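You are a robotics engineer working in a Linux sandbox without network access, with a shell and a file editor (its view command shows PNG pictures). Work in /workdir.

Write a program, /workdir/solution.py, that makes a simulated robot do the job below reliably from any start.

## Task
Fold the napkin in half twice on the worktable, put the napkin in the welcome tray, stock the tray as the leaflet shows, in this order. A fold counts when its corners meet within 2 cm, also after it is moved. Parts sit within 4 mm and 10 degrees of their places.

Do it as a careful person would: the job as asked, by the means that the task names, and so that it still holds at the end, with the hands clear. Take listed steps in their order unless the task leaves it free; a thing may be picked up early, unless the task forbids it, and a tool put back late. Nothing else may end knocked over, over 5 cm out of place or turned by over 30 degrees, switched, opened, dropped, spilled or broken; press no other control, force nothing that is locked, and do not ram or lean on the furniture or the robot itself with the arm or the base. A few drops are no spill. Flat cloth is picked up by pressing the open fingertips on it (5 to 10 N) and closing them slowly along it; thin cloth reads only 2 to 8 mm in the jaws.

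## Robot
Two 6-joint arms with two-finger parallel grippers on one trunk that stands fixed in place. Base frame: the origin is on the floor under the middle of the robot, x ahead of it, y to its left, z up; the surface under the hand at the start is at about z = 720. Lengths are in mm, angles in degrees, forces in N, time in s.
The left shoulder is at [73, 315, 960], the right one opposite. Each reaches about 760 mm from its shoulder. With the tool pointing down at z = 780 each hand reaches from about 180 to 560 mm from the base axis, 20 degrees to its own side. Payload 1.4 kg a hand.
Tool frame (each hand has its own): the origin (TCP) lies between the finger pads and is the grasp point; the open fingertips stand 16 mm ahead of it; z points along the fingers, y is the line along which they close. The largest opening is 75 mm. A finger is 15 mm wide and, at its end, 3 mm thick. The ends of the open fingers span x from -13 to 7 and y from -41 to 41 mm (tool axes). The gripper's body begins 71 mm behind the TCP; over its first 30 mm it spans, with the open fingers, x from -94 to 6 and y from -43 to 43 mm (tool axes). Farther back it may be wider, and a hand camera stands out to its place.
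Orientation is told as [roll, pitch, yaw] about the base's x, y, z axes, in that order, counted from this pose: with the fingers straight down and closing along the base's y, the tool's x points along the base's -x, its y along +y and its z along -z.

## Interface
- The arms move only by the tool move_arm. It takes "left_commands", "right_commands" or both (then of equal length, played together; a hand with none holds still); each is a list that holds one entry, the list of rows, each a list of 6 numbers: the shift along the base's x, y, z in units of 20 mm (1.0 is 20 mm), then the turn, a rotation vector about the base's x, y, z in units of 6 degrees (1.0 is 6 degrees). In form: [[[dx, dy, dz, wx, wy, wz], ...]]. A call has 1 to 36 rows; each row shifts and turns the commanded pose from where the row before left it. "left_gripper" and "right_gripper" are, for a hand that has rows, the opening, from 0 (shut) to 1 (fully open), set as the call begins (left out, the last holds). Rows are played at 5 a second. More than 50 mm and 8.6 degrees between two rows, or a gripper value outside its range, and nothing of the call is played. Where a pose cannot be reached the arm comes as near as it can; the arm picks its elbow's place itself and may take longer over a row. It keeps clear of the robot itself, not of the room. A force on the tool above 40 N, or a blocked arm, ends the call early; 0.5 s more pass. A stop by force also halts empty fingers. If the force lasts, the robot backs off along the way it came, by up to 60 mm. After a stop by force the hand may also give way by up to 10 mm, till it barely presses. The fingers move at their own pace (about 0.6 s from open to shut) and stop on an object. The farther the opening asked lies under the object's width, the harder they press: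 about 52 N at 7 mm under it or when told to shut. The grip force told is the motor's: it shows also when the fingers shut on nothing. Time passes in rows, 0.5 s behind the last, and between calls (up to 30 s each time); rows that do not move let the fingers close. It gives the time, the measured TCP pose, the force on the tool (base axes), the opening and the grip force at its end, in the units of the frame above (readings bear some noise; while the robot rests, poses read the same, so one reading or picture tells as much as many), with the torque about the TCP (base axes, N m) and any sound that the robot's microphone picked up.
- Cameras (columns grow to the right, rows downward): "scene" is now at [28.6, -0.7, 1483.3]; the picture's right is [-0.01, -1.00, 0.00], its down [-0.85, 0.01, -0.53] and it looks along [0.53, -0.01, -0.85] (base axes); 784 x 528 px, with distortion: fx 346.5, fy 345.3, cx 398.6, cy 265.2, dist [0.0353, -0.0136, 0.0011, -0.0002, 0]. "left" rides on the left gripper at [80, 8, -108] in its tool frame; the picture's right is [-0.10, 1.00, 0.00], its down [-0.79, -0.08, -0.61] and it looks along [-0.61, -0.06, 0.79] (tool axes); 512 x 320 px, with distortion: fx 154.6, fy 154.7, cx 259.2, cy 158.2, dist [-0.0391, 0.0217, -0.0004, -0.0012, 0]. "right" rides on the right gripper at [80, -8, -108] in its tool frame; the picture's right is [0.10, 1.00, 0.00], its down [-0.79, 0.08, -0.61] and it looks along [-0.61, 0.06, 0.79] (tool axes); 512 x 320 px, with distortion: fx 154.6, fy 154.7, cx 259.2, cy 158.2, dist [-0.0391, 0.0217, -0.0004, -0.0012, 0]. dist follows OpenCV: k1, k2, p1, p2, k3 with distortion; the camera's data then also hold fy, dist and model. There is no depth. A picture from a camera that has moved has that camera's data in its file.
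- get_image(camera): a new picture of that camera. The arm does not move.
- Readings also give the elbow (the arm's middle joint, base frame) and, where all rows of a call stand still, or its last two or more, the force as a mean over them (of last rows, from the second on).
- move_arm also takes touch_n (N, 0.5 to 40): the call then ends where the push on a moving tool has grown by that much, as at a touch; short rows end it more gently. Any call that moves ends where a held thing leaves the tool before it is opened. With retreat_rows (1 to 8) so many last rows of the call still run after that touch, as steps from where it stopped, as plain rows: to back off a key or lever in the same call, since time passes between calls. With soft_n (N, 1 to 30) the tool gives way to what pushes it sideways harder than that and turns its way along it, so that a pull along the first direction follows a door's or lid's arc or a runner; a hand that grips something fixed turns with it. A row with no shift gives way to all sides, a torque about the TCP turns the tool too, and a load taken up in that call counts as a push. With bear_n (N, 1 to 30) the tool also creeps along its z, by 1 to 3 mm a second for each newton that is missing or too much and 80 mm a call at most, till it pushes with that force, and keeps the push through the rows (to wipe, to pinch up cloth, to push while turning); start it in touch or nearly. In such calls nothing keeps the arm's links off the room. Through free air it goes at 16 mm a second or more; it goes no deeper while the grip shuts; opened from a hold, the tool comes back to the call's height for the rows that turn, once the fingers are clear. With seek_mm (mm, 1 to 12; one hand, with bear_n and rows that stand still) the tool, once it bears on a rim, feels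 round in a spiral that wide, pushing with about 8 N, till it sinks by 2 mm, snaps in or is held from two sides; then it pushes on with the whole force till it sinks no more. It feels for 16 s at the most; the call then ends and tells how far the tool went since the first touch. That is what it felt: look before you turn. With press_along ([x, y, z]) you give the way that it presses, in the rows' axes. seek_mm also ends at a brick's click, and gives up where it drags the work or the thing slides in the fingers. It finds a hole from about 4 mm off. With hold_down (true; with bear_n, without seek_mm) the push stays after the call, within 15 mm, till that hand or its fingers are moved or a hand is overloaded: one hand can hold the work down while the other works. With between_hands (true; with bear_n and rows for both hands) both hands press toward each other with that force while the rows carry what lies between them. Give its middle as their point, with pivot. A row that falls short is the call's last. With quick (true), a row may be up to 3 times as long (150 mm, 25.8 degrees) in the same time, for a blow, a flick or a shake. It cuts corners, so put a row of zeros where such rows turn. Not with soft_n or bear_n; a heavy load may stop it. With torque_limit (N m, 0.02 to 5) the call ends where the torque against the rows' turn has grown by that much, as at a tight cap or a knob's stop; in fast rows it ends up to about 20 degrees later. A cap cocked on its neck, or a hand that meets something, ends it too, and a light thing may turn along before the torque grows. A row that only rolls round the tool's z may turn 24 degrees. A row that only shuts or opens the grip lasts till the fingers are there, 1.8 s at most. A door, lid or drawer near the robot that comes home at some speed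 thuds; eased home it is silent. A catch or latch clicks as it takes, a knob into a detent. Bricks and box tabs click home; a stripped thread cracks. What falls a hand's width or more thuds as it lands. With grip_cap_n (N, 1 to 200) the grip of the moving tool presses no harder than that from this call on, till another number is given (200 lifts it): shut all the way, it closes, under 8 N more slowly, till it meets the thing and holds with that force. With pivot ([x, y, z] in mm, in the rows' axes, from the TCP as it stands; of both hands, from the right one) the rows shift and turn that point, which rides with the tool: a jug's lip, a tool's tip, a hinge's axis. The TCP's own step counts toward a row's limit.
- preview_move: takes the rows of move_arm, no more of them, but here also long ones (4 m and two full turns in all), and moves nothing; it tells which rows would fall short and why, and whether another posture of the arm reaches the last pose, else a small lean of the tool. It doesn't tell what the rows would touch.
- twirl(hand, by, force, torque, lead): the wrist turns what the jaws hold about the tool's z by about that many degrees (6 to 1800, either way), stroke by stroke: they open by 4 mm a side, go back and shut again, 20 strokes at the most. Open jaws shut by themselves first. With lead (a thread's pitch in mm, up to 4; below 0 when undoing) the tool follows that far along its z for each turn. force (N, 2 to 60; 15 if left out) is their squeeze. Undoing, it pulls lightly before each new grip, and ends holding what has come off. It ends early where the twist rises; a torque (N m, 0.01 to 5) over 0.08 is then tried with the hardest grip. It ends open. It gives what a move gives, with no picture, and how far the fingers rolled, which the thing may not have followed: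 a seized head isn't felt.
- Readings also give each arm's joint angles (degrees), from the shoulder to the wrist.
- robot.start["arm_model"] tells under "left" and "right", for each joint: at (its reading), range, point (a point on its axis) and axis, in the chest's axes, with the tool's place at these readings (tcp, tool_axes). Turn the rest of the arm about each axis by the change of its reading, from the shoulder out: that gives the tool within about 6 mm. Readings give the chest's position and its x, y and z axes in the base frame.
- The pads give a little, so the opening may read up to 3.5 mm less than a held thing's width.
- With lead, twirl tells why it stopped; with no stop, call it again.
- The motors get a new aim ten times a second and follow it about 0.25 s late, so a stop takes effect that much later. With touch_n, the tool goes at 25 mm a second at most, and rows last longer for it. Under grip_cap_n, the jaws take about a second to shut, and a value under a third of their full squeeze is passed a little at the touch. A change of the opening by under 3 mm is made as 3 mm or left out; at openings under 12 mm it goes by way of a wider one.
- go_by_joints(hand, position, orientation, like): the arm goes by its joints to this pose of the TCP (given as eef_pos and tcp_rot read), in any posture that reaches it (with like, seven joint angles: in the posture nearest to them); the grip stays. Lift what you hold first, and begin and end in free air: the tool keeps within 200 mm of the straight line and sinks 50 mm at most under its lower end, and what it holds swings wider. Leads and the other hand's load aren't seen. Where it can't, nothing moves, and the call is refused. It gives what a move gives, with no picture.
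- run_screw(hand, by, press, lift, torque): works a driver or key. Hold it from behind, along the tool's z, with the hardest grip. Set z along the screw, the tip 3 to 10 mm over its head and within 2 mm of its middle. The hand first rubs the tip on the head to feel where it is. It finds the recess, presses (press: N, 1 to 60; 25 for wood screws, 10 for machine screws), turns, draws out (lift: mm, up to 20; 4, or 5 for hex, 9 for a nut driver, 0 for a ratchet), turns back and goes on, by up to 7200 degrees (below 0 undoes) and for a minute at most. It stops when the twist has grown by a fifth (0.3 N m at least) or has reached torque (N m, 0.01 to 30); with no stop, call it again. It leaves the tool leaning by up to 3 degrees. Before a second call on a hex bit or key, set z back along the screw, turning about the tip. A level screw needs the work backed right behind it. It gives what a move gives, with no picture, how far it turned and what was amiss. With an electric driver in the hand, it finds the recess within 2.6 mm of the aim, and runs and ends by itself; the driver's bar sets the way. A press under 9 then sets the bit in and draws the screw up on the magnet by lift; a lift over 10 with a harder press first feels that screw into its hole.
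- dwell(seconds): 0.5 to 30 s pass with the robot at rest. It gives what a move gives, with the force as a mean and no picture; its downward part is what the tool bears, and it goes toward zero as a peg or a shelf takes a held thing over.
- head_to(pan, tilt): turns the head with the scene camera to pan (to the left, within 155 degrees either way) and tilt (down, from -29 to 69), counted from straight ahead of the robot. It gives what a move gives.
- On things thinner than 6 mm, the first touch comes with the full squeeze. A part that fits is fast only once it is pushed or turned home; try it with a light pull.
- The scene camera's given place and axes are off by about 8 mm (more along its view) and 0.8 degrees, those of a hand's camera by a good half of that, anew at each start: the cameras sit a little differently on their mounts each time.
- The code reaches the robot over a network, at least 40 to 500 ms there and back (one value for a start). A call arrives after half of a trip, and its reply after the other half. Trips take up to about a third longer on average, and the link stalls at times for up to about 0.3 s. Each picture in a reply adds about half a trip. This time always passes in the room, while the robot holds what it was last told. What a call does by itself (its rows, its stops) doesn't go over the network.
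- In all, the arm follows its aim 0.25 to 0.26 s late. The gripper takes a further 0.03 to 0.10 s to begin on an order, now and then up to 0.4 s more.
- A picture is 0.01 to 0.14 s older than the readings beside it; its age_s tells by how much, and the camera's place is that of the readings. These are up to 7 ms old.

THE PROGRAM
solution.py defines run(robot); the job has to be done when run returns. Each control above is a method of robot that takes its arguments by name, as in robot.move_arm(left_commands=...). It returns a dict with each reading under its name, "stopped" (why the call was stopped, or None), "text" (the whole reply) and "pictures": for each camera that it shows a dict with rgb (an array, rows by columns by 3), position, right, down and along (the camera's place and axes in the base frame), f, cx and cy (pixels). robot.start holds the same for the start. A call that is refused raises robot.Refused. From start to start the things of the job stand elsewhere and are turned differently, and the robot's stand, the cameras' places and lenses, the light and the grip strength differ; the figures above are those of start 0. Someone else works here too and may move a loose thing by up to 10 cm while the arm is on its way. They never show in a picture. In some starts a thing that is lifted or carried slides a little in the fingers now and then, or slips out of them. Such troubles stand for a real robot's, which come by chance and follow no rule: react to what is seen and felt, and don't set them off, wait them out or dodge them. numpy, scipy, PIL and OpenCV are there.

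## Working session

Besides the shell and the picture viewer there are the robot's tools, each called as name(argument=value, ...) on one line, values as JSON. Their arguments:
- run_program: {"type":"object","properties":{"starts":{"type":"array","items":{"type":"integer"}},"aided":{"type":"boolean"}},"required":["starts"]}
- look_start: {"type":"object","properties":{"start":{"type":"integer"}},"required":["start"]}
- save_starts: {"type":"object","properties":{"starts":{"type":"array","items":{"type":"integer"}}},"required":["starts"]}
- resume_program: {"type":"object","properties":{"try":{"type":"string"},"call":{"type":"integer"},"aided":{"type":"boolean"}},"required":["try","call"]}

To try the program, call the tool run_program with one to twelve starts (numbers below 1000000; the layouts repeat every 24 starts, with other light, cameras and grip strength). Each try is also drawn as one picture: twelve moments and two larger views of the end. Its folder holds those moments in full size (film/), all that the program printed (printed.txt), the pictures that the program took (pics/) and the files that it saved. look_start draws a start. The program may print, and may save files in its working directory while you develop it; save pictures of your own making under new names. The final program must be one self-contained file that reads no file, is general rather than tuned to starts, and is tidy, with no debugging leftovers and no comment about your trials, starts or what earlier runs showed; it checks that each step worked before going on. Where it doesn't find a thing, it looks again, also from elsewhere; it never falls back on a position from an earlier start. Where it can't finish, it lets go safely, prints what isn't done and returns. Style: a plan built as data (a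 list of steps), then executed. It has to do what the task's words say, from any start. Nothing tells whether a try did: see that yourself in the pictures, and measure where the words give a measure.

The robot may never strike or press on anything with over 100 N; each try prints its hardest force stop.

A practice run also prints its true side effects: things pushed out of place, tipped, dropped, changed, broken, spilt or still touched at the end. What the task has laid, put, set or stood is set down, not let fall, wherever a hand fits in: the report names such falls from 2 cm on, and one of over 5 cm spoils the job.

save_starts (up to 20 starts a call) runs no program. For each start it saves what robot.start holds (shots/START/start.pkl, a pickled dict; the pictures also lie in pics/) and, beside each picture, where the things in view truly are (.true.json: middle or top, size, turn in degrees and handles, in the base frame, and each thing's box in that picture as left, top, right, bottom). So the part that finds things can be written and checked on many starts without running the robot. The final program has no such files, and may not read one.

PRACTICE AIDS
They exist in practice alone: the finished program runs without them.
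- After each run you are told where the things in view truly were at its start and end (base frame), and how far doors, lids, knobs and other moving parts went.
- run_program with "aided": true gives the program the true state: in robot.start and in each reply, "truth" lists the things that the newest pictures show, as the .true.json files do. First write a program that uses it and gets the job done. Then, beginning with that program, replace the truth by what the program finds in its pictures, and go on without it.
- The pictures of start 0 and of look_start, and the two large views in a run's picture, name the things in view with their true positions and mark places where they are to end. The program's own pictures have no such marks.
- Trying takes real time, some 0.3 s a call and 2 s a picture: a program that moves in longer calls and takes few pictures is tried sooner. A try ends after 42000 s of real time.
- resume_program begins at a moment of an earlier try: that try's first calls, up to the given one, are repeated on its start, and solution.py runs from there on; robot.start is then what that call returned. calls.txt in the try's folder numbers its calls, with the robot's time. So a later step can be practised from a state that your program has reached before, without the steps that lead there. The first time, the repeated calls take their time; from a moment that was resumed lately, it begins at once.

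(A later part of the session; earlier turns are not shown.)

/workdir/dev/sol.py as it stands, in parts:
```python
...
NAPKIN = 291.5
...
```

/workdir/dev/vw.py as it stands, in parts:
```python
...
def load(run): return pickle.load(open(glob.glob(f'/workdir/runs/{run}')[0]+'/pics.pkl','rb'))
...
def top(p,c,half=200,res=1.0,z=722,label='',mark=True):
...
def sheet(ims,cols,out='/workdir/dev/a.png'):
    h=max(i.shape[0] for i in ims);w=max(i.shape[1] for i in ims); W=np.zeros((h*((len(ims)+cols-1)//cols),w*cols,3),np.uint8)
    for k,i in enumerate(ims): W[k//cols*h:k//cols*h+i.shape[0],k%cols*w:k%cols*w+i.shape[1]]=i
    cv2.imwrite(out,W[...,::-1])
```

```bash
cd /workdir/runs; for d in 074_start*; do echo "== $d"; grep -E "SEE|PLAN|TROUBLE|CYCLE|PAT" $d/log.txt | cut -c1-150 | grep -v "PLAN 0" | head -30; done | head -230
```

```text
== 074_start720
[12 19s 29r] CYCLE
[15 25s 36r] SEE spread area 0.2 sides [135. 137. 106. 193.] true 0.2 [88, 141, 112, 94, 69, 176] [0. 5. 1. 1.]
[38 83s 258r] SEE spread area 0.85 sides [299. 282. 197. 303.] true 0.8 [272, 289, 290, 131, 283, 384] [ 1.  1.  1. 23.]
[58 135s 422r] SEE spread area 0.94 sides [282. 286. 279. 273.] true 0.93 [287, 289, 270, 293, 406, 400] [1. 5. 6. 5.]
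[58 135s 422r] PLAN 1 0 0 [(array([408., 178., 720.]), -89, 10, 44), (array([412., -67., 720.]), 91, 10, 44)]
[78 185s 582r] SEE fold1 area 0.5 sides [144. 284. 144. 290.] true 0.51 [10, 4, 290, 295, 299, 286] [1. 2. 3. 1.]
[92 219s 667r] SEE swivel area 0.49 sides [289. 139. 294. 140.] true 0.5 [13, 3, 288, 296, 298, 286] [1. 3. 3. 1.]
[92 219s 667r] PLAN 2 0 0 [(array([491., 120., 720.]), -107, 35, 44), (array([459.,  15., 720.]), 73, 35, 72)]
[111 270s 918r] SEE fold2 area 0.26 sides [164. 133. 144. 156.] true 0.26 [20, 11, 12, 18, 28, 3] [1. 1. 4. 1.]
[133 330s 1104r] CYCLE
[136 337s 1113r] SEE spread area 0.35 sides [ 70. 231. 178. 312.] true 0.35 [164, 204, 178, 129, 327, 35] [11.  7. 14.  8.]
[155 388s 1343r] SEE spread area 0.6 sides [290. 172. 239. 218.] true 0.6 [122, 172, 223, 212, 304, 209] [18.  1.  1.  1.]
[175 438s 1571r] SEE spread area 0.74 sides [241. 243. 273. 237.] true 0.73 [237, 268, 194, 209, 339, 305] [1. 3. 3. 8.]
[185 463s 1596r] TROUBLE a hand fell short of its way [50.5, 50.2] ['approach', 'travel', 'go_over', 'follow']
[188 470s 1606r] SEE spread area 0.74 sides [241. 243. 272. 237.] true 0.73 [237, 268, 194, 209, 339, 305] [1. 3. 3. 8.]
[210 535s 1880r] SEE spread area 0.58 sides [221. 239. 188. 229.] true 0.58 [244, 248, 152, 186, 306, 290] [ 4.  8. 11.  7.]
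[231 582s 2041r] SEE spread area 0.86 sides [288. 244. 277. 261.] true 0.86 [259, 259, 251, 295, 385, 365] [ 1. 16.  9.  5.]
[250 631s 2249r] SEE spread area 0.8 sides [263. 244. 262. 254.] true 0.79 [268, 262, 239, 287, 381, 363] [ 1. 18.  1.  1.]
== 074_start722
[12 23s 33r] CYCLE
[15 31s 41r] SEE spread area 0.2 sides [136. 144. 106. 190.] true 0.2 [88, 141, 112, 94, 69, 176] [0. 5. 1. 1.]
[38 97s 300r] SEE spread area 0.54 sides [135. 272. 198. 294.] true 0.53 [232, 294, 129, 131, 280, 302] [ 1. 13.  1.  3.]
[57 153s 483r] SEE spread area 0.94 sides [278. 284. 273. 282.] true 0.93 [282, 281, 290, 277, 403, 396] [1. 5. 4. 8.]
[57 153s 484r] PLAN 1 0 0 [(array([459., 217., 720.]), -87, 10, 44), (array([473., -31., 720.]), 93, 10, 44)]
[77 206s 660r] SEE fold1 area 0.49 sides [142. 289. 142. 287.] true 0.51 [291, 290, 9, 5, 287, 294] [1. 3. 4. 4.]
[89 240s 758r] SEE swivel area 0.49 sides [289. 140. 296. 140.] true 0.51 [293, 292, 10, 6, 289, 296] [1. 3. 4. 5.]
[89 240s 758r] PLAN 2 0 0 [(array([461.,  93., 720.]), -68, 40, 72), (array([502.,  -9., 720.]), 112, 30, 44)]
[110 301s 1014r] SEE fold2 area 0.26 sides [151. 138. 165. 143.] true 0.26 [26, 12, 19, 2, 10, 27] [2. 6. 5. 1.]
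[130 366s 1205r] CYCLE
[133 373s 1213r] SEE spread area 0.37 sides [202. 382.  79. 317.] true 0.39 [122, 188, 239, 203, 352, 86] [-30.   1.   1.   1.]
[156 440s 1534r] SEE spread area 0.76 sides [229. 246. 239. 295.] true 0.74 [294, 231, 245, 198, 385, 285] [ 1.  3.  7. 17.]
[175 492s 1730r] SEE spread area 0.89 sides [264. 293. 263. 268.] true 0.88 [283, 289, 267, 261, 404, 374] [7. 5. 1. 0.]
[195 552s 1953r] SEE spread area 0.9 sides [288. 258. 260. 293.] true 0.91 [294, 257, 264, 287, 399, 379] [2. 1. 1. 1.]
[212 601s 2141r] SEE spread area 0.86 sides [265. 291. 250. 267.] true 0.85 [281, 285, 213, 257, 361, 373] [ 9. 10.  1.  1.]
== 074_start724
[12 19s 30r] CYCLE
[15 26s 37r] SEE spread area 0.2 sides [135. 136. 107. 191.] true 0.2 [88, 141, 112, 94, 69, 176] [0. 5. 1. 1.]
[38 79s 284r] SEE spread area 0.52 sides [136. 260. 188. 291.] true 0.51 [228, 290, 90, 145, 256, 306] [ 1. 11.  1.  6.]
[57 127s 468r] SEE spread area 0.91 sides [278. 284. 263. 274.] true 0.9 [287, 281, 273, 268, 388, 397] [ 1.  5. 19.  3.]
[77 179s 634r] SEE spread area 0.87 sides [282. 252. 278. 263.] true 0.86 [273, 238, 266, 289, 375, 379] [8. 1. 1. 4.]
[94 226s 807r] SEE spread area 0.85 sides [281. 261. 275. 248.] true 0.84 [270, 246, 252, 275, 364, 372] [ 1.  1.  1. 14.]
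[106 250s 864r] TROUBLE the napkin is not in the fingers [30.0, 29.8] ['spread_once', 'lay', 'pinch', 'check_held']
[109 256s 871r] SEE spread area 0.85 sides [271. 255. 286. 256.] true 0.85 [260, 246, 256, 287, 364, 377] [ 1.  1.  1. 10.]
[127 304s 1073r] SEE spread area 0.78 sides [253. 263. 260. 244.] true 0.78 [237, 234, 239, 256, 337, 345] [ 1.  1.  2. 25.]
[146 354s 1288r] SEE spread area 0.83 sides [271. 242. 276. 262.] true 0.83 [220, 240, 286, 284, 371, 362] [8. 1. 1. 2.]
[165 402s 1500r] SEE spread area 0.83 sides [264. 265. 276. 244.] true 0.82 [264, 261, 261, 274, 375, 374] [ 6.  1.  1. 15.]
[185 454s 1734r] SEE spread area 0.87 sides [272. 259. 284. 258.] true 0.85 [248, 238, 248, 292, 370, 355] [10.  1.  1.  1.]
[204 503s 1932r] SEE spread area 0.81 sides [274. 261. 258. 250.] true 0.8 [237, 240, 222, 235, 317, 342] [ 1.  1.  1. 21.]
[224 556s 2170r] SEE spread area 0.83 sides [278. 230. 276. 267.] true 0.82 [233, 241, 270, 283, 370, 359] [2. 1. 1. 4.]
== 074_start727
[12 20s 33r] CYCLE
[15 27s 41r] SEE spread area 0.2 sides [146. 123. 143. 157.] true 0.2 [88, 141, 112, 94, 69, 176] [0. 5. 1. 1.]
[37 82s 260r] SEE spread area 0.69 sides [252. 238. 183. 297.] true 0.67 [224, 294, 266, 137, 260, 354] [1. 8. 1. 5.]
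[56 132s 421r] SEE spread area 0.86 sides [278. 287. 241. 266.] true 0.86 [288, 249, 274, 275, 388, 378] [ 5.  2. 21.  1.]
[76 188s 596r] SEE spread area 0.95 sides [282. 268. 285. 292.] true 0.95 [275, 294, 286, 295, 407, 406] [ 1.  1. 14.  3.]
[76 188s 597r] PLAN 1 0 0 [(array([486., -49., 720.]), -89, 20, 44), (array([ 491., -294.,  720.]), -89, 10, 44)]
[96 239s 779r] SEE fold1 area 0.5 sides [139. 291. 148. 290.] true 0.5 [295, 284, 13, 9, 290, 289] [ 4.  8. 19.  3.]
[110 273s 885r] SEE swivel area 0.48 sides [293. 139. 287. 137.] true 0.5 [290, 285, 14, 10, 292, 284] [ 4.  7. 19.  3.]
[110 273s 885r] TROUBLE there is no room to fold the napkin again [19.8, 19.8] ['attempt', 'fold_again', 'first']
[110 273s 885r] CYCLE
[111 273s 886r] SEE spread area 0.48 sides [293. 138. 286. 137.] true 0.5 [290, 285, 14, 10, 292, 284] [ 4.  7. 19.  3.]
[133 333s 1113r] SEE spread area 0.39 sides [123. 293. 113. 274.] true 0.41 [223, 253, 12, 22, 233, 243] [8. 1. 2. 1.]
[153 386s 1361r] SEE spread area 0.56 sides [182. 283. 149. 292.] true 0.55 [295, 287, 64, 33, 313, 274] [1. 2. 4. 5.]
[172 436s 1565r] SEE spread area 0.95 sides [269. 291. 286. 279.] true 0.95 [279, 293, 282, 289, 409, 398] [ 8.  3.  1. 13.]
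[172 436s 1566r] PLAN 1 0 0 [(array([476., -57., 720.]), -95, 20, 44), (array([ 452., -307.,  720.]), 85, 10, 44)]
[193 487s 1766r] SEE fold1 area 0.51 sides [145. 286. 152. 288.] true 0.49 [291, 296, 5, 11, 293, 294] [6. 4. 3. 1.]
[207 520s 1869r] SEE swivel area 0.49 sides [291. 142. 281. 145.] true 0.5 [292, 297, 3, 13, 292, 297] [8. 5. 2. 1.]
[207 520s 1870r] TROUBLE there is no room to fold the napkin again [19.8, 19.8] ['attempt', 'fold_again', 'first']
[207 520s 1870r] CYCLE
[208 520s 1871r] SEE spread area 0.49 sides [291. 142. 282. 145.] true 0.5 [292, 297, 3, 13, 292, 297] [8. 5. 2. 1.]
[226 572s 2085r] SEE spread area 0.39 sides [136. 211. 144. 289.] true 0.39 [280, 146, 18, 143, 279, 151] [ 1.  1. 11.  1.]
== 074_start730
[12 24s 36r] CYCLE
[15 32s 45r] SEE spread area 0.2 sides [175. 148. 142. 161.] true 0.2 [88, 141, 112, 94, 69, 176] [0. 5. 1. 1.]
[37 96s 286r] SEE spread area 0.83 sides [283. 274. 205. 297.] true 0.8 [279, 291, 282, 152, 316, 383] [ 1.  8.  1. 11.]
[56 158s 523r] SEE spread area 0.74 sides [244. 261. 257. 225.] true 0.74 [198, 283, 262, 277, 365, 352] [ 2. 12.  2.  4.]
[76 215s 694r] SEE spread area 0.97 sides [287. 266. 288. 294.] true 0.96 [276, 292, 292, 265, 397, 398] [1. 7. 3. 1.]
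[76 215s 694r] PLAN 1 0 0 [(array([477., 103., 720.]), -91, 10, 44), (array([ 473., -143.,  720.]), 89, 10, 44)]
[96 271s 860r] SEE fold1 area 0.5 sides [144. 290. 146. 286.] true 0.5 [12, 3, 289, 292, 290, 291] [ 1. 13.  6.  6.]
[111 314s 976r] SEE swivel area 0.5 sides [142. 295. 140. 289.] true 0.51 [13, 2, 289, 293, 291, 291] [ 1. 14.  6.  6.]
[111 314s 976r] PLAN 2 0 0 [(array([462.,  36., 720.]), -59, 35, 72), (array([519., -60., 720.]), 121, 35, 44)]
[132 374s 1219r] SEE fold2 area 0.28 sides [147. 142. 162. 171.] true 0.27 [21, 5, 36, 46, 51, 31] [ 1. 13.  3.  4.]
[153 446s 1479r] CYCLE
[156 454s 1488r] SEE spread area 0.59 sides [288. 190. 299. 219.] true 0.57 [237, 161, 222, 137, 35, 373] [1. 1. 1. 4.]
[175 511s 1736r] SEE spread area 0.61 sides [259. 262. 249. 184.] true 0.59 [248, 138, 181, 167, 151, 317] [4. 1. 1. 3.]
[196 566s 1923r] SEE spread area 0.89 sides [272. 290. 260. 270.] true 0.86 [252, 256, 264, 261, 381, 350] [4. 1. 1. 1.]
[215 626s 2145r] SEE spread area 0.85 sides [251. 273. 252. 290.] true 0.84 [259, 243, 261, 291, 381, 364] [3. 1. 1. 2.]
== 074_start734
[12 23s 33r] CYCLE
[15 31s 41r] SEE spread area 0.2 sides [138. 148. 106. 190.] true 0.2 [88, 141, 112, 94, 69, 176] [0. 5. 1. 1.]
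[27 60s 137r] TROUBLE the napkin is not in the fingers [30.0, 29.7] ['spread_once', 'lay', 'pinch', 'check_held']
[30 69s 147r] SEE spread area 0.21 sides [155. 143.  99. 161.] true 0.2 [88, 143, 113, 105, 64, 186] [ 0. 12.  1.  1.]
[49 129s 388r] SEE spread area 0.57 sides [100. 322. 280. 243.] true 0.54 [253, 229, 177, 267, 78, 284] [1. 1. 2. 1.]
[68 188s 595r] SEE spread area 0.39 sides [ 88. 311. 188. 219.] true 0.37 [260, 123, 183, 82, 80, 269] [1. 1. 3. 6.]
[88 243s 780r] SEE spread area 0.37 sides [152. 338. 168. 153.] true 0.34 [254, 189, 168, 115, 103, 285] [1. 1. 3. 1.]
[108 310s 1030r] SEE spread area 0.4 sides [161. 356. 199. 146.] true 0.37 [258, 224, 165, 165, 103, 309] [ 1. 13.  2. 10.]
[126 365s 1211r] SEE spread area 0.4 sides [161. 337.  93. 291.] true 0.38 [232, 181, 146, 159, 338, 115] [10. 13. 15.  1.]
[138 397s 1326r] TROUBLE the napkin is not in the fingers [30.0, 30.0] ['spread_once', 'lay', 'pinch', 'check_held']
[142 408s 1341r] SEE spread area 0.34 sides [133. 273. 104. 289.] true 0.33 [210, 133, 131, 162, 292, 109] [ 1. 23.  9.  1.]
[162 475s 1572r] SEE spread area 0.52 sides [289. 160. 211. 182.] true 0.53 [148, 192, 281, 166, 350, 168] [ 3. 12.  1.  1.]
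[183 540s 1779r] SEE spread area 0.92 sides [268. 272. 287. 281.] true 0.92 [270, 289, 282, 282, 403, 390] [ 1. 16.  6. 13.]
[183 540s 1779r] PLAN 1 0 0 [(array([388., 127., 720.]), -86, 10, 44), (array([ 405., -115.,  720.]), 94, 10, 44)]
[202 594s 1980r] SEE fold1 area 0.5 sides [151. 283. 143. 287.] true 0.49 [10, 24, 296, 275, 297, 275] [ 1.  1.  1. 11.]
[202 594s 1980r] TROUBLE no unfold [29.7, 29.7] ['attempt', '<lambda>', 'first']
[202 594s 1980r] CYCLE
[203 594s 1983r] SEE spread area 0.5 sides [151. 283. 143. 287.] true 0.49 [10, 24, 296, 275, 297, 275] [ 1.  1.  1. 11.]
[220 645s 2218r] TROUBLE the hands cannot hold the napkin there [30.0, 30.0] ['spread_once', 'lay', 'carry', 'holding']
[224 656s 2231r] SEE spread area 0.22 sides [113. 187. 129. 142.] true 0.22 [8, 22, 72, 80, 73, 79] [8. 1. 1. 5.]
== 074_start745
[12 20s 33r] CYCLE
[15 27s 39r] SEE spread area 0.2 sides [153. 131. 142. 161.] true 0.2 [88, 141, 112, 94, 69, 176] [0. 5. 1. 1.]
[28 54s 134r] TROUBLE the napkin is not in the fingers [30.0, 29.6] ['spread_once', 'lay', 'pinch', 'check_held']
[31 63s 144r] SEE spread area 0.19 sides [127. 144.  95. 186.] true 0.2 [102, 155, 116, 110, 67, 206] [0. 1. 1. 4.]
[56 127s 402r] SEE spread area 0.6 sides [238. 255. 144. 285.] true 0.58 [228, 293, 206, 123, 236, 345] [1. 1. 1. 4.]
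[75 179s 578r] SEE spread area 0.87 sides [276. 286. 248. 269.] true 0.86 [271, 241, 265, 249, 366, 358] [ 0. 18. 19.  1.]
[95 232s 742r] SEE spread area 0.92 sides [296. 265. 259. 290.] true 0.91 [283, 295, 289, 262, 402, 396] [11. 12. 10.  2.]
[107 260s 822r] TROUBLE stopped in row 4 (left hand): the held thing left the tool; the commanded pose is now the measured one [30.0, 29.6] ['lay', 'p
[110 267s 830r] SEE spread area 0.92 sides [268. 291. 280. 264.] true 0.91 [292, 266, 267, 289, 396, 391] [ 1. 10. 22.  6.]
[110 267s 831r] PLAN 1 0 0 [(array([434.,  63., 720.]), -88, 10, 44), (array([ 441., -180.,  720.]), 92, 10, 44)]
[129 318s 1024r] SEE fold1 area 0.5 sides [145. 282. 144. 294.] true 0.51 [294, 289, 16, 7, 296, 287] [ 7.  1. 16.  6.]
[141 350s 1117r] SEE swivel area 0.49 sides [288. 139. 296. 143.] true 0.5 [292, 290, 14, 6, 295, 287] [ 7.  1. 14.  7.]
[141 350s 1120r] PLAN 2 0 0 [(array([443., -19., 720.]), -73, 40, 60), (array([ 475., -126.,  720.]), 107, 30, 44)]
[162 407s 1385r] SEE fold2 area 0.36 sides [105. 271. 177. 204.] true 0.36 [21, 26, 191, 202, 184, 209] [ 1.  5. 16.  1.]
[181 466s 1586r] CYCLE
[184 472s 1593r] SEE spread area 0.41 sides [325. 141. 182. 159.] true 0.41 [131, 148, 103, 149, 221, 137] [ 1. 16. 18.  1.]
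[205 531s 1835r] SEE spread area 0.74 sides [249. 231. 229. 290.] true 0.73 [199, 240, 292, 264, 371, 335] [14.  1.  1.  7.]
[223 581s 2034r] SEE spread area 0.91 sides [263. 291. 274. 271.] true 0.9 [278, 252, 277, 290, 391, 385] [4. 1. 1. 1.]
[242 634s 2211r] SEE spread area 0.98 sides [285. 282. 290. 284.] true 0.96 [292, 279, 294, 291, 409, 409] [5. 1. 1. 2.]
[242 634s 2211r] PLAN 1 0 0 [(array([427.,  66., 720.]), -90, 10, 44), (array([ 427., -183.,  720.]), 90, 10, 44)]
[262 682s 2381r] SEE fold1 area 0.49 sides [139. 286. 146. 285.] true 0.49 [4, 6, 290, 293, 293, 291] [ 1.  2. 15. 14.]
[274 716s 2474r] SEE swivel area 0.49 sides [292. 142. 289. 138.] true 0.51 [4, 5, 292, 293, 293, 292] [ 1.  2. 14. 14.]
[274 716s 2477r] PLAN 2 0 0 [(array([448., -18., 720.]), -76, 40, 60), (array([ 474., -125.,  720.]), 104, 30, 44)]
[294 772s 2755r] SEE fold2 area 0.25 sides [150. 141. 140. 149.] true 0.25 [6, 14, 12, 22, 8, 25] [ 4.  3. 10. 16.]
[308 813s 2823r] PAT 10 [ -0.3  -1.2 -14.4] [-1.7 -3.1 11.1]
[312 822s 2840r] SEE pat area 0.25 sides [150. 140. 141. 151.] true 0.25 [6, 11, 9, 14, 5, 18] [4. 2. 3. 9.]
[312 822s 2840r] PLAN 3 0 0 [(array([481., -82., 720.]), 87, 0, 48)]
[328 864s 2990r] SEE tray [1, 8, 12, 17, 11, 18] [[-69.0, 87.0, 5.0], [-69.0, 87.0, 4.0], [-73.0, 79.0, 12.0], [-70.0, 72.0, 13.0]]
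== 074_start747
[12 19s 32r] CYCLE
[15 26s 38r] SEE spread area 0.2 sides [138. 141. 103. 172.] true 0.2 [88, 141, 112, 94, 69, 176] [0. 5. 1. 1.]
[37 77s 265r] SEE spread area 0.59 sides [172. 280. 180. 283.] true 0.57 [287, 293, 101, 78, 286, 319] [ 1. 14.  1.  4.]
[55 125s 425r] SEE spread area 0.9 sides [266. 288. 274. 265.] true 0.89 [292, 269, 269, 281, 386, 398] [ 1.  1. 20.  1.]
[74 174s 576r] SEE spread area 0.94 sides [285. 266. 274. 293.] true 0.94 [285, 296, 292, 274, 406, 405] [9. 6. 7. 1.]
[74 174s 576r] PLAN 1 0 0 [(array([449., 131., 720.]), -97, 10, 44), (array([ 420., -113.,  720.]), 83, 10, 44)]
[94 221s 739r] SEE fold1 area 0.5 sides [142. 285. 145. 291.] true 0.5 [294, 293, 12, 2, 294, 293] [ 1.  1. 13.  3.]
[109 263s 846r] SEE swivel area 0.5 sides [292. 141. 295. 140.] true 0.51 [294, 293, 10, 2, 293, 293] [ 1.  1. 11.  3.]
[109 263s 846r] PLAN 2 0 0 [(array([448., -16., 720.]), -78, 35, 60), (array([ 472., -124.,  720.]), 102, 35, 44)]
[129 310s 1042r] SEE fold2 area 0.37 sides [166. 185. 156. 249.] true 0.38 [18, 35, 225, 198, 227, 198] [ 2. 14. 13.  2.]
[151 372s 1235r] CYCLE
[154 378s 1243r] SEE spread area 0.41 sides [301. 155. 198. 133.] true 0.42 [144, 168, 84, 89, 227, 93] [ 4.  8. 29.  7.]
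[175 429s 1433r] SEE spread area 0.74 sides [293. 213. 261. 237.] true 0.73 [176, 234, 228, 256, 352, 272] [ 4. 20. 14.  1.]
[194 479s 1631r] SEE spread area 0.93 sides [272. 267. 281. 293.] true 0.93 [291, 281, 296, 268, 405, 397] [1. 1. 9. 1.]
[194 479s 1632r] PLAN 1 0 0 [(array([455., 111., 720.]), -91, 10, 44), (array([ 451., -134.,  720.]), 89, 10, 44)]
[212 524s 1789r] SEE fold1 area 0.5 sides [145. 289. 143. 286.] true 0.51 [2, 10, 292, 293, 291, 294] [ 1.  1. 17.  7.]
[226 566s 1911r] SEE swivel area 0.49 sides [294. 141. 287. 140.] true 0.51 [2, 10, 291, 293, 291, 293] [ 1.  1. 17.  7.]
[226 566s 1911r] PLAN 2 0 0 [(array([456., -30., 720.]), -80, 35, 60), (array([ 475., -139.,  720.]), 100, 35, 44)]
[247 619s 2160r] SEE fold2 area 0.28 sides [166. 155. 153. 136.] true 0.29 [86, 81, 19, 14, 73, 94] [12.  1.  1.  1.]
== 074_start749
[12 20s 33r] CYCLE
[15 27s 40r] SEE spread area 0.2 sides [179. 150. 141. 160.] true 0.2 [88, 141, 112, 94, 69, 176] [0. 5. 1. 1.]
[36 81s 284r] SEE spread area 0.36 sides [124. 222. 173. 212.] true 0.36 [182, 202, 115, 92, 221, 212] [ 1. 14.  1. 11.]
[55 135s 549r] SEE spread area 0.69 sides [255. 259. 200. 245.] true 0.7 [252, 234, 269, 248, 370, 339] [ 1.  1.  1. -3.]
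[76 188s 741r] SEE spread area 0.88 sides [285. 252. 260. 283.] true 0.86 [276, 279, 287, 239, 384, 380] [ 7.  1.  1. 14.]
[95 239s 927r] SEE spread area 0.92 sides [269. 286. 272. 282.] true 0.91 [291, 251, 290, 255, 403, 362] [ 2.  1.  6. 11.]
[115 287s 1078r] SEE spread area 0.97 sides [285. 277. 285. 290.] true 0.96 [278, 273, 291, 270, 417, 368] [ 1.  4.  1. 16.]
[134 338s 1275r] SEE spread area 0.89 sides [279. 283. 262. 266.] true 0.88 [287, 255, 289, 236, 391, 360] [ 1.  1.  2. 17.]
[154 387s 1452r] SEE spread area 0.96 sides [287. 279. 279. 290.] true 0.94 [277, 270, 292, 266, 409, 370] [ 8.  4.  1. 16.]
[166 415s 1550r] TROUBLE stopped in row 4 (left hand): the held thing left the tool; the commanded pose is now the measured one [29.8, 30.0] ['lay', '
[169 422s 1558r] SEE spread area 0.91 sides [267. 289. 284. 262.] true 0.89 [284, 258, 275, 267, 410, 353] [ 5.  2. 14. 11.]
[189 472s 1725r] SEE spread area 0.96 sides [286. 275. 280. 291.] true 0.94 [274, 269, 291, 264, 414, 360] [ 8.  6.  3. 11.]
[201 500s 1809r] TROUBLE stopped in row 4 (left hand): the held thing left the tool; the commanded pose is now the measured one [30.4, 30.2] ['lay', '
[204 507s 1817r] SEE spread area 0.91 sides [268. 289. 282. 261.] true 0.89 [285, 257, 272, 268, 411, 351] [ 7.  2. 18. 10.]
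[224 556s 1976r] SEE spread area 0.95 sides [291. 275. 270. 290.] true 0.94 [276, 269, 291, 259, 412, 360] [10.  4.  3. 11.]
[242 602s 2138r] SEE spread area 0.92 sides [257. 289. 287. 278.] true 0.92 [289, 272, 269, 279, 405, 379] [ 8.  1. 14. 21.]
[262 652s 2305r] SEE spread area 0.98 sides [291. 279. 280. 289.] true 0.96 [286, 282, 290, 276, 415, 387] [ 9.  1.  3. 22.]
[262 652s 2305r] PLAN 1 0 0 [(array([440., 154., 720.]), -89, 10, 44), (array([443., -96., 720.]), 91, 10, 44)]
[281 700s 2468r] SEE fold1 area 0.5 sides [144. 286. 143. 294.] true 0.51 [295, 282, 6, 31, 300, 277] [ 1.  5.  8. 23.]
== 074_start752
[12 22s 33r] CYCLE
[15 30s 42r] SEE spread area 0.2 sides [159. 133. 144. 156.] true 0.2 [88, 141, 112, 94, 69, 176] [0. 5. 1. 1.]
[36 92s 364r] SEE spread area 0.26 sides [177. 145. 180. 105.] true 0.26 [121, 120, 136, 110, 144, 196] [0. 2. 1. 0.]
[58 155s 629r] SEE spread area 0.43 sides [243. 202. 121. 257.] true 0.42 [234, 133, 195, 62, 171, 251] [1. 3. 1. 1.]
[78 216s 849r] SEE spread area 0.71 sides [248. 230. 277. 221.] true 0.7 [225, 279, 198, 184, 316, 314] [1. 1. 3. 6.]
[98 269s 1044r] SEE spread area 0.78 sides [278. 205. 278. 264.] true 0.77 [259, 277, 229, 184, 286, 381] [1. 1. 1. 2.]
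[115 320s 1245r] SEE spread area 0.84 sides [277. 265. 271. 244.] true 0.84 [285, 278, 218, 283, 363, 387] [1. 6. 1. 2.]
[135 373s 1469r] SEE spread area 0.87 sides [290. 253. 273. 259.] true 0.87 [291, 278, 237, 265, 366, 392] [8. 1. 1. 1.]
[151 419s 1676r] TROUBLE a hand fell short of its way [30.1, 30.0] ['lay', 'let_go', 'move', 'follow']
[154 427s 1686r] SEE spread area 0.28 sides [230. 213. 105. 167.] true 0.28 [192, 91, 169, 122, 208, 170] [ 1. 10.  5.  0.]
[178 494s 2002r] SEE spread area 0.41 sides [216. 237. 111. 191.] true 0.41 [132, 75, 190, 141, 215, 129] [ 6. 22.  1.  6.]
[198 556s 2277r] SEE spread area 0.39 sides [230. 212. 116. 180.] true 0.39 [179, 68, 186, 159, 214, 129] [11.  1. 18.  1.]
== 074_start756
[12 20s 30r] CYCLE
[15 27s 38r] SEE spread area 0.2 sides [136. 140. 105. 176.] true 0.2 [88, 141, 112, 94, 69, 176] [0. 5. 1. 1.]
[38 81s 244r] SEE spread area 0.86 sides [285. 225. 253. 314.] true 0.84 [227, 290, 272, 259, 390, 346] [ 8. 24.  1. 19.]
[49 104s 309r] TROUBLE the napkin is not in the fingers [30.0, 30.0] ['spread_once', 'lay', 'pinch', 'check_held']
[52 113s 318r] SEE spread area 0.85 sides [260. 272. 268. 264.] true 0.85 [261, 266, 258, 276, 377, 373] [ 3.  2. 27.  6.]
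[71 165s 500r] SEE spread area 0.84 sides [270. 290. 265. 245.] true 0.84 [246, 240, 233, 249, 379, 301] [ 1.  1. 21.  1.]
[90 216s 666r] SEE spread area 0.91 sides [283. 262. 278. 284.] true 0.9 [281, 249, 279, 224, 394, 330] [ 1.  1. 16.  1.]
[110 267s 834r] SEE spread area 0.86 sides [264. 284. 252. 274.] true 0.86 [274, 239, 266, 249, 395, 326] [ 1.  1. 17.  1.]
[129 319s 1043r] SEE spread area 0.92 sides [282. 255. 286. 291.] true 0.92 [284, 253, 290, 219, 403, 327] [ 1.  1. 14.  1.]
[148 369s 1212r] SEE spread area 0.89 sides [274. 289. 267. 263.] true 0.88 [279, 235, 261, 250, 395, 324] [ 1.  1. 20.  1.]
[169 428s 1472r] SEE spread area 0.9 sides [280. 283. 264. 273.] true 0.9 [265, 248, 267, 228, 387, 320] [ 1.  8. 16.  1.]
[188 481s 1706r] SEE spread area 0.87 sides [288. 250. 259. 292.] true 0.87 [286, 209, 261, 265, 387, 328] [ 1.  7. 25.  7.]
[207 527s 1882r] SEE spread area 0.9 sides [282. 282. 261. 272.] true 0.9 [267, 257, 266, 265, 396, 348] [ 2.  2. 18.  0.]
[222 562s 2012r] TROUBLE stopped in row 4 (left hand): the held thing left the tool; the commanded pose is now the measured one [30.0, 30.0] ['stretch
[225 570s 2022r] SEE spread area 0.2 sides [143. 169. 112. 122.] true 0.21 [115, 44, 122, 87, 102, 78] [ 1. 11. 18. 22.]
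[244 622s 2295r] SEE spread area 0.41 sides [244. 156. 162. 197.] true 0.41 [218, 116, 137, 63, 161, 211] [1. 1. 1. 7.]
== 074_start761
[12 19s 31r] CYCLE
[15 26s 38r] SEE spread area 0.2 sides [134. 149. 114. 191.] true 0.2 [88, 141, 112, 94, 69, 176] [0. 5. 1. 1.]
[38 80s 236r] SEE spread area 0.77 sides [274. 261. 195. 290.] true 0.76 [237, 294, 245, 141, 293, 345] [ 1. 21.  1.  2.]
[54 126s 414r] SEE spread area 0.89 sides [273. 284. 268. 270.] true 0.88 [252, 267, 230, 250, 366, 340] [ 1.  1. 19. 18.]
[76 183s 596r] SEE spread area 0.94 sides [282. 282. 279. 280.] true 0.93 [269, 278, 262, 270, 383, 380] [ 1.  1. 20.  1.]
[89 212s 660r] TROUBLE the napkin is not in the fingers [29.6, 30.0] ['spread_once', 'lay', 'pinch', 'check_held']
[92 221s 669r] SEE spread area 0.96 sides [289. 289. 276. 280.] true 0.96 [278, 281, 274, 279, 402, 384] [ 1.  1. 16. 16.]
[92 221s 669r] PLAN 1 0 0 [(array([433., 214., 720.]), -82, 10, 44), (array([467., -34., 720.]), 98, 10, 44)]
[113 272s 858r] SEE fold1 area 0.49 sides [142. 286. 144. 289.] true 0.5 [286, 290, 18, 1, 289, 287] [ 4.  5. 23.  5.]
[126 302s 950r] SEE swivel area 0.5 sides [141. 293. 143. 292.] true 0.51 [286, 290, 19, 1, 289, 287] [ 4.  5. 23.  5.]
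[126 302s 957r] PLAN 2 0 0 [(array([459., 171., 720.]), -118, 20, 44), (array([406.,  72., 720.]), 62, 45, 60)]
[147 362s 1202r] SEE fold2 area 0.27 sides [158. 145. 150. 158.] true 0.27 [7, 25, 32, 10, 32, 13] [10.  7.  1. 14.]
[162 400s 1277r] PAT 10 [ -1.9   1.2 -14.9] [ 1.4 -1.7 13.2]
[166 408s 1296r] SEE pat area 0.27 sides [158. 145. 150. 158.] true 0.27 [6, 22, 31, 10, 31, 12] [ 8.  4.  1. 10.]
[181 445s 1461r] CYCLE
[184 451s 1468r] SEE spread area 0.53 sides [205. 251. 284. 148.] true 0.51 [79, 164, 137, 195, 68, 272] [ 1.  8. 14. 15.]
[204 509s 1696r] SEE spread area 0.43 sides [115. 210. 198. 257.] true 0.44 [39, 139, 186, 206, 182, 182] [2. 2. 1. 1.]
[225 565s 1933r] SEE spread area 0.39 sides [120. 191. 203. 225.] true 0.41 [87, 206, 236, 262, 187, 235] [7. 1. 9. 1.]
[244 614s 2219r] SEE spread area 0.39 sides [102. 192. 212. 248.] true 0.4 [89, 188, 219, 239, 144, 251] [1. 5. 1. 1.]
```

```bash
cd /workdir/dev; cat vw.py; ls t*.py | tr '\n' ' '; cat p_pt2.py; grep -E "SEE|VARIANT|lifted|TROUBLE" ../runs/081_start722/log.txt | cut -c1-220 | head -30
```

```text
import sys,pickle,glob; sys.path.insert(0,'/workdir/dev')
from sol import *
def load(run): return pickle.load(open(glob.glob(f'/workdir/runs/{run}')[0]+'/pics.pkl','rb'))
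def tr(p,name):
    T=[t for t in p['truth'] or [] if t['name']==name and 'centre' in t]; return T[0] if T else None
def top(p,c,half=200,res=1.0,z=722,label='',mark=True):
    s=np.arange(half,-half,-res); x,y=np.meshgrid(c[0]+s,c[1]+s,indexing='ij'); v=p['view']
    P=np.stack([x,y,np.full(x.shape,z)],-1); uv=v.project(P)
    im=cv2.remap(v.rgb,uv[...,0].astype('f4'),uv[...,1].astype('f4'),cv2.INTER_CUBIC)
    t=tr(p,'napkin')
    if t and mark:
        for i,k in enumerate(t['own_corners']):
            k=v.p+(np.array(k)-v.p)*(z-v.p[2])/(k[2]-v.p[2]); q=(int((c[1]+half-k[1])/res),int((c[0]+half-k[0])/res))
            cv2.circle(im,q,3,(0,0,255),-1); cv2.putText(im,str(i),(q[0]+5,q[1]),0,.5,(0,0,255),1)
    cv2.putText(im,label,(3,14),0,.5,(0,90,0),2); return im
def sheet(ims,cols,out='/workdir/dev/a.png'):
    h=max(i.shape[0] for i in ims);w=max(i.shape[1] for i in ims); W=np.zeros((h*((len(ims)+cols-1)//cols),w*cols,3),np.uint8)
    for k,i in enumerate(ims): W[k//cols*h:k//cols*h+i.shape[0],k%cols*w:k%cols*w+i.shape[1]]=i
    cv2.imwrite(out,W[...,::-1])
t1.py t10.py t100.py t101.py t102.py t103.py t104.py t105.py t106.py t107.py t108.py t109.py t11.py t12.py t13.py t14.py t15.py t16.py t17.py t18.py t19.py t2.py t20.py t21.py t22.py t23.py t24.py t25.py t26.py t27.py t28.py t29.py t3.py t30.py t31.py t32.py t33.py t34.py t35.py t36.py t37.py t38.py t39.py t4.py t40.py t41.py t42.py t43.py t44.py t45.py t46.py t47.py t48.py t49.py t5.py t50.py t51.py t52.py t53.py t54.py t55.py t56.py t57.py t58.py t59.py t6.py t60.py t61.py t62.py t63.py t64.py t65.py t66.py t67.py t68.py t69.py t7.py t70.py t71.py t72.py t73.py t74.py t75.py t8.py t80.py t81.py t82.py t83.py t84.py t85.py t86.py t87.py t88.py t89.py t9.py t90.py t91.py t92.py t93.py t94.py t95.py t96.py t97.py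 t98.py t99.py tips.py import sys; sys.path.insert(0,'/workdir/dev')
from hs import *
from p_lab4 import look_at,closeups
def plan(w,C,V):
    a,b,c,d=C; (hem,closed),(hem2,closed2)=sorted([(a,b),(d,c)],key=lambda e:e[0][0]+e[1][0])
    along=unit(hem2+closed2-hem-closed); across=unit(closed-hem); t=np.radians(V['ang']); tc=np.radians(V['angc'])
    u=np.cos(t)*along+np.sin(t)*across; v=np.cos(tc)*along-np.sin(tc)*across
    wishes=[Pinch(hem+V['ih'][0]*along+V['ih'][1]*across,bearing(u),V['oh'],press=V['fh']),Pinch(closed+V['ic'][0]*along-V['ic'][1]*across,bearing(v),V['oc'],press=V['fc'])]
    Q=w.choose_pinches(dict(zip(w.arms,sorted(wishes,key=lambda p:-p.point[1]))),0,range(20,51,5))
    if not Q: raise Trouble('no pinch')
    return Q,hem,along
def stops(w,Q,along,V,far=None):
    m=np.mean([p.point for p in Q.values()],axis=0); n=np.cross(Z,along)
    def stop(p,t):
        return {a:(p+q.point-m,tool(q.yaw+t*wrap(bearing(along)-a.side*V['end']-q.yaw),q.lean+t*(V['lean']-q.lean))) for a,q in Q.items()}
    back=m+(V['xh']-m[0])/along[0]*along
    if far is None: return [stop(m+(back-m)*.1+70*Z,0),stop(m+(back-m)*.4+135*Z,0),stop(back+140*Z,0)]
    return [stop(far-along*d+z*Z,t) for d,z,t in ((150,125,.3),(90,100,.7),(35,50,1),(0,V['zl'],1))]
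def page(w,c,V):
    Q,hem,along=plan(w,w.in_order(c),V); H=min(Q,key=lambda a:norm(Q[a].point-hem)); order=np.argsort(np.linalg.norm(OC()-hem,axis=1)); top,bot=order[:2],order[2:]
    n=np.cross(Z,along)*-H.side; A=np.array([along,n,Z]); m=np.mean([p.point for p in Q.values()],axis=0)
    STATE['pics'][-1].update(poses=[p.pose for p in Q.values()],pinches=list(Q.values())); log('MID plan',[(round(p.yaw),p.lean) for p in Q.values()],'held',((OC()[top]-Q[H].point)@A.T).round().tolist(),'pair2',A@(OC()[bot[0]]-OC()[bot[1]]))
    def mid(tag,a=None):
        w.overview(); STATE['pics'][-1].update(tag='mid',what=tag); p=nib_of(H.pose)
        log('MID',tag,((OC()[top]-p)@A.T).round().astype(int).tolist(),((OC()[bot]-at_height(p,720))@A.T).round().astype(int).tolist(),[x.opening for x in Q],'nib',p)
        for x in Q: keep(x.view_from(x.pose,w.body.picture(x.name)),x.name,what=tag,pose=x.pose,opening=x.opening)
    sol.HOOK=lambda tag,a=None: log('MID',tag,*[f'{x.opening} {A@(nib_of(x.pose)-p.point)}' for x,p in Q.items()])
    w.pinch(Q,25); w.carry(stops(w,Q,along,V),pace=16,loaded=True); mid('hang')
    far=at_height(OC()[bot].mean(0),720)+V['off'][0]*along+V['off'][1]*n+m-Q[H].point
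    S=stops(w,Q,along,V,far); w.carry(S,pace=14,loaded=True); w.body.settle(w.holding(S[-1],(7.,3.)),within=1.5,rounds=2); mid('down')
    w.let_go(list(Q),V['rel'])
D=dict(ang=60,angc=65,ih=(19,19),ic=(19,17),oh=50,oc=44,fh=16,fc=10,xh=260,end=105,lean=45,zl=9,off=(-6,6),rel=36)
@guarded
def run(robot):
    V=dict(D); V.update(variant()); P.update(out=.35); P.update(V.get('P',{})); w=resumed(NapkinWork,robot,'/workdir/runs/'+V['pkl']); w.body.call('dwell',seconds=.5); w.stage=2
    c=look_at(w,'swivel'); page(w,c,V)
    c=look_at(w,'fold2'); oc=OC(); log('RES',max(gaps()),(oc-at_height(oc.mean(0),720)).round().astype(int).tolist())
[0 0s 1r] VARIANT dict(pkl='074_start722/half89.pkl')
[2 242s 3r] SEE swivel area 0.49 sides [289. 140. 295. 140.] true 0.51 [293, 292, 10, 6, 289, 296] [1. 3. 4. 5.]
[10 268s 65r] MID lifted 3.6 [-2.9 12.1 31.5] 2.5 [-5.3 -2.9 26.2]
```

```bash
cd /workdir/dev; cut -c1-260 ../runs/081_start722/log.txt | tail -22; cat > t110.py <<'E'
from vw import *
ims=[]
for r in ['074_start720','074_start722','074_start730','074_start745','074_start761','072_start624','073_start624','081_start722']:
    for p in load(r):
        if p.get('what')=='fold2' and p['cloth'].area<.3*NAPKIN**2:
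            ims.append(top(p,p['cloth'].middle,110,.6,724,r))
sheet(ims,4)
E
python t110.py
```

```text
[9 266s 54r]   grip left 4.0 18.0N nib [351.6  38.7 721.6] [-37.   43.    0.2] F [-1.7  0.2 15.6] right 5.4 5.7N nib [391.1 -46.1 719.6] [89.8 46.7 -1.4] F [-1.2 -0.2 10.8]
[9 266s 54r] MID shut 4.0 [5.7 7.4 1.6] 5.4 [ 6.9 -3.3 -0.4]
[10 268s 65r] MID lifted 3.6 [-2.9 12.1 31.5] 2.5 [-5.3 -2.9 26.2]
[12 272s 89r] NAP  880.0 0.32 [[387, 89, 721], [218, 0, 851], [226, 7, 877], [390, 88, 725]]
[12 272s 89r] MID hang [[-5, -19, 12], [-15, -16, -14]] [[175, -36, 1], [178, -34, 5]] [3.6, 2.5] nib [237.4  -9.1 865. ]
[14 272s 97r] Traceback (most recent call last):
  File "/workdir/dev/hs.py", line 41, in run
    try: f(robot)
         ~^^^^^^^
  File "solution.py", line 36, in run
    c=look_at(w,'swivel'); page(w,c,V)
                           ~~~~^^^^^^^
  File "solution.py", line 30, in page
    S=stops(w,Q,along,V,far); w.carry(S,pace=14,loaded=True); w.body.settle(w.holding(S[-1],(7.,3.)),within=1.5,rounds=2); mid('down')
                              ~~~~~~~^^^^^^^^^^^^^^^^^^^^^^^
  File "/workdir/dev/sol.py", line 1223, in carry
    poses = [self.holding(stop, (11.0, 7.0, 3.0)) for stop in stops]
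             ~~~~~~~~~~~~^^^^^^^^^^^^^^^^^^^^^^^^
  File "/workdir/dev/sol.py", line 1220, in holding
    raise Trouble('the hands cannot hold the napkin there')
sol.Trouble: the hands cannot hold the napkin there
```

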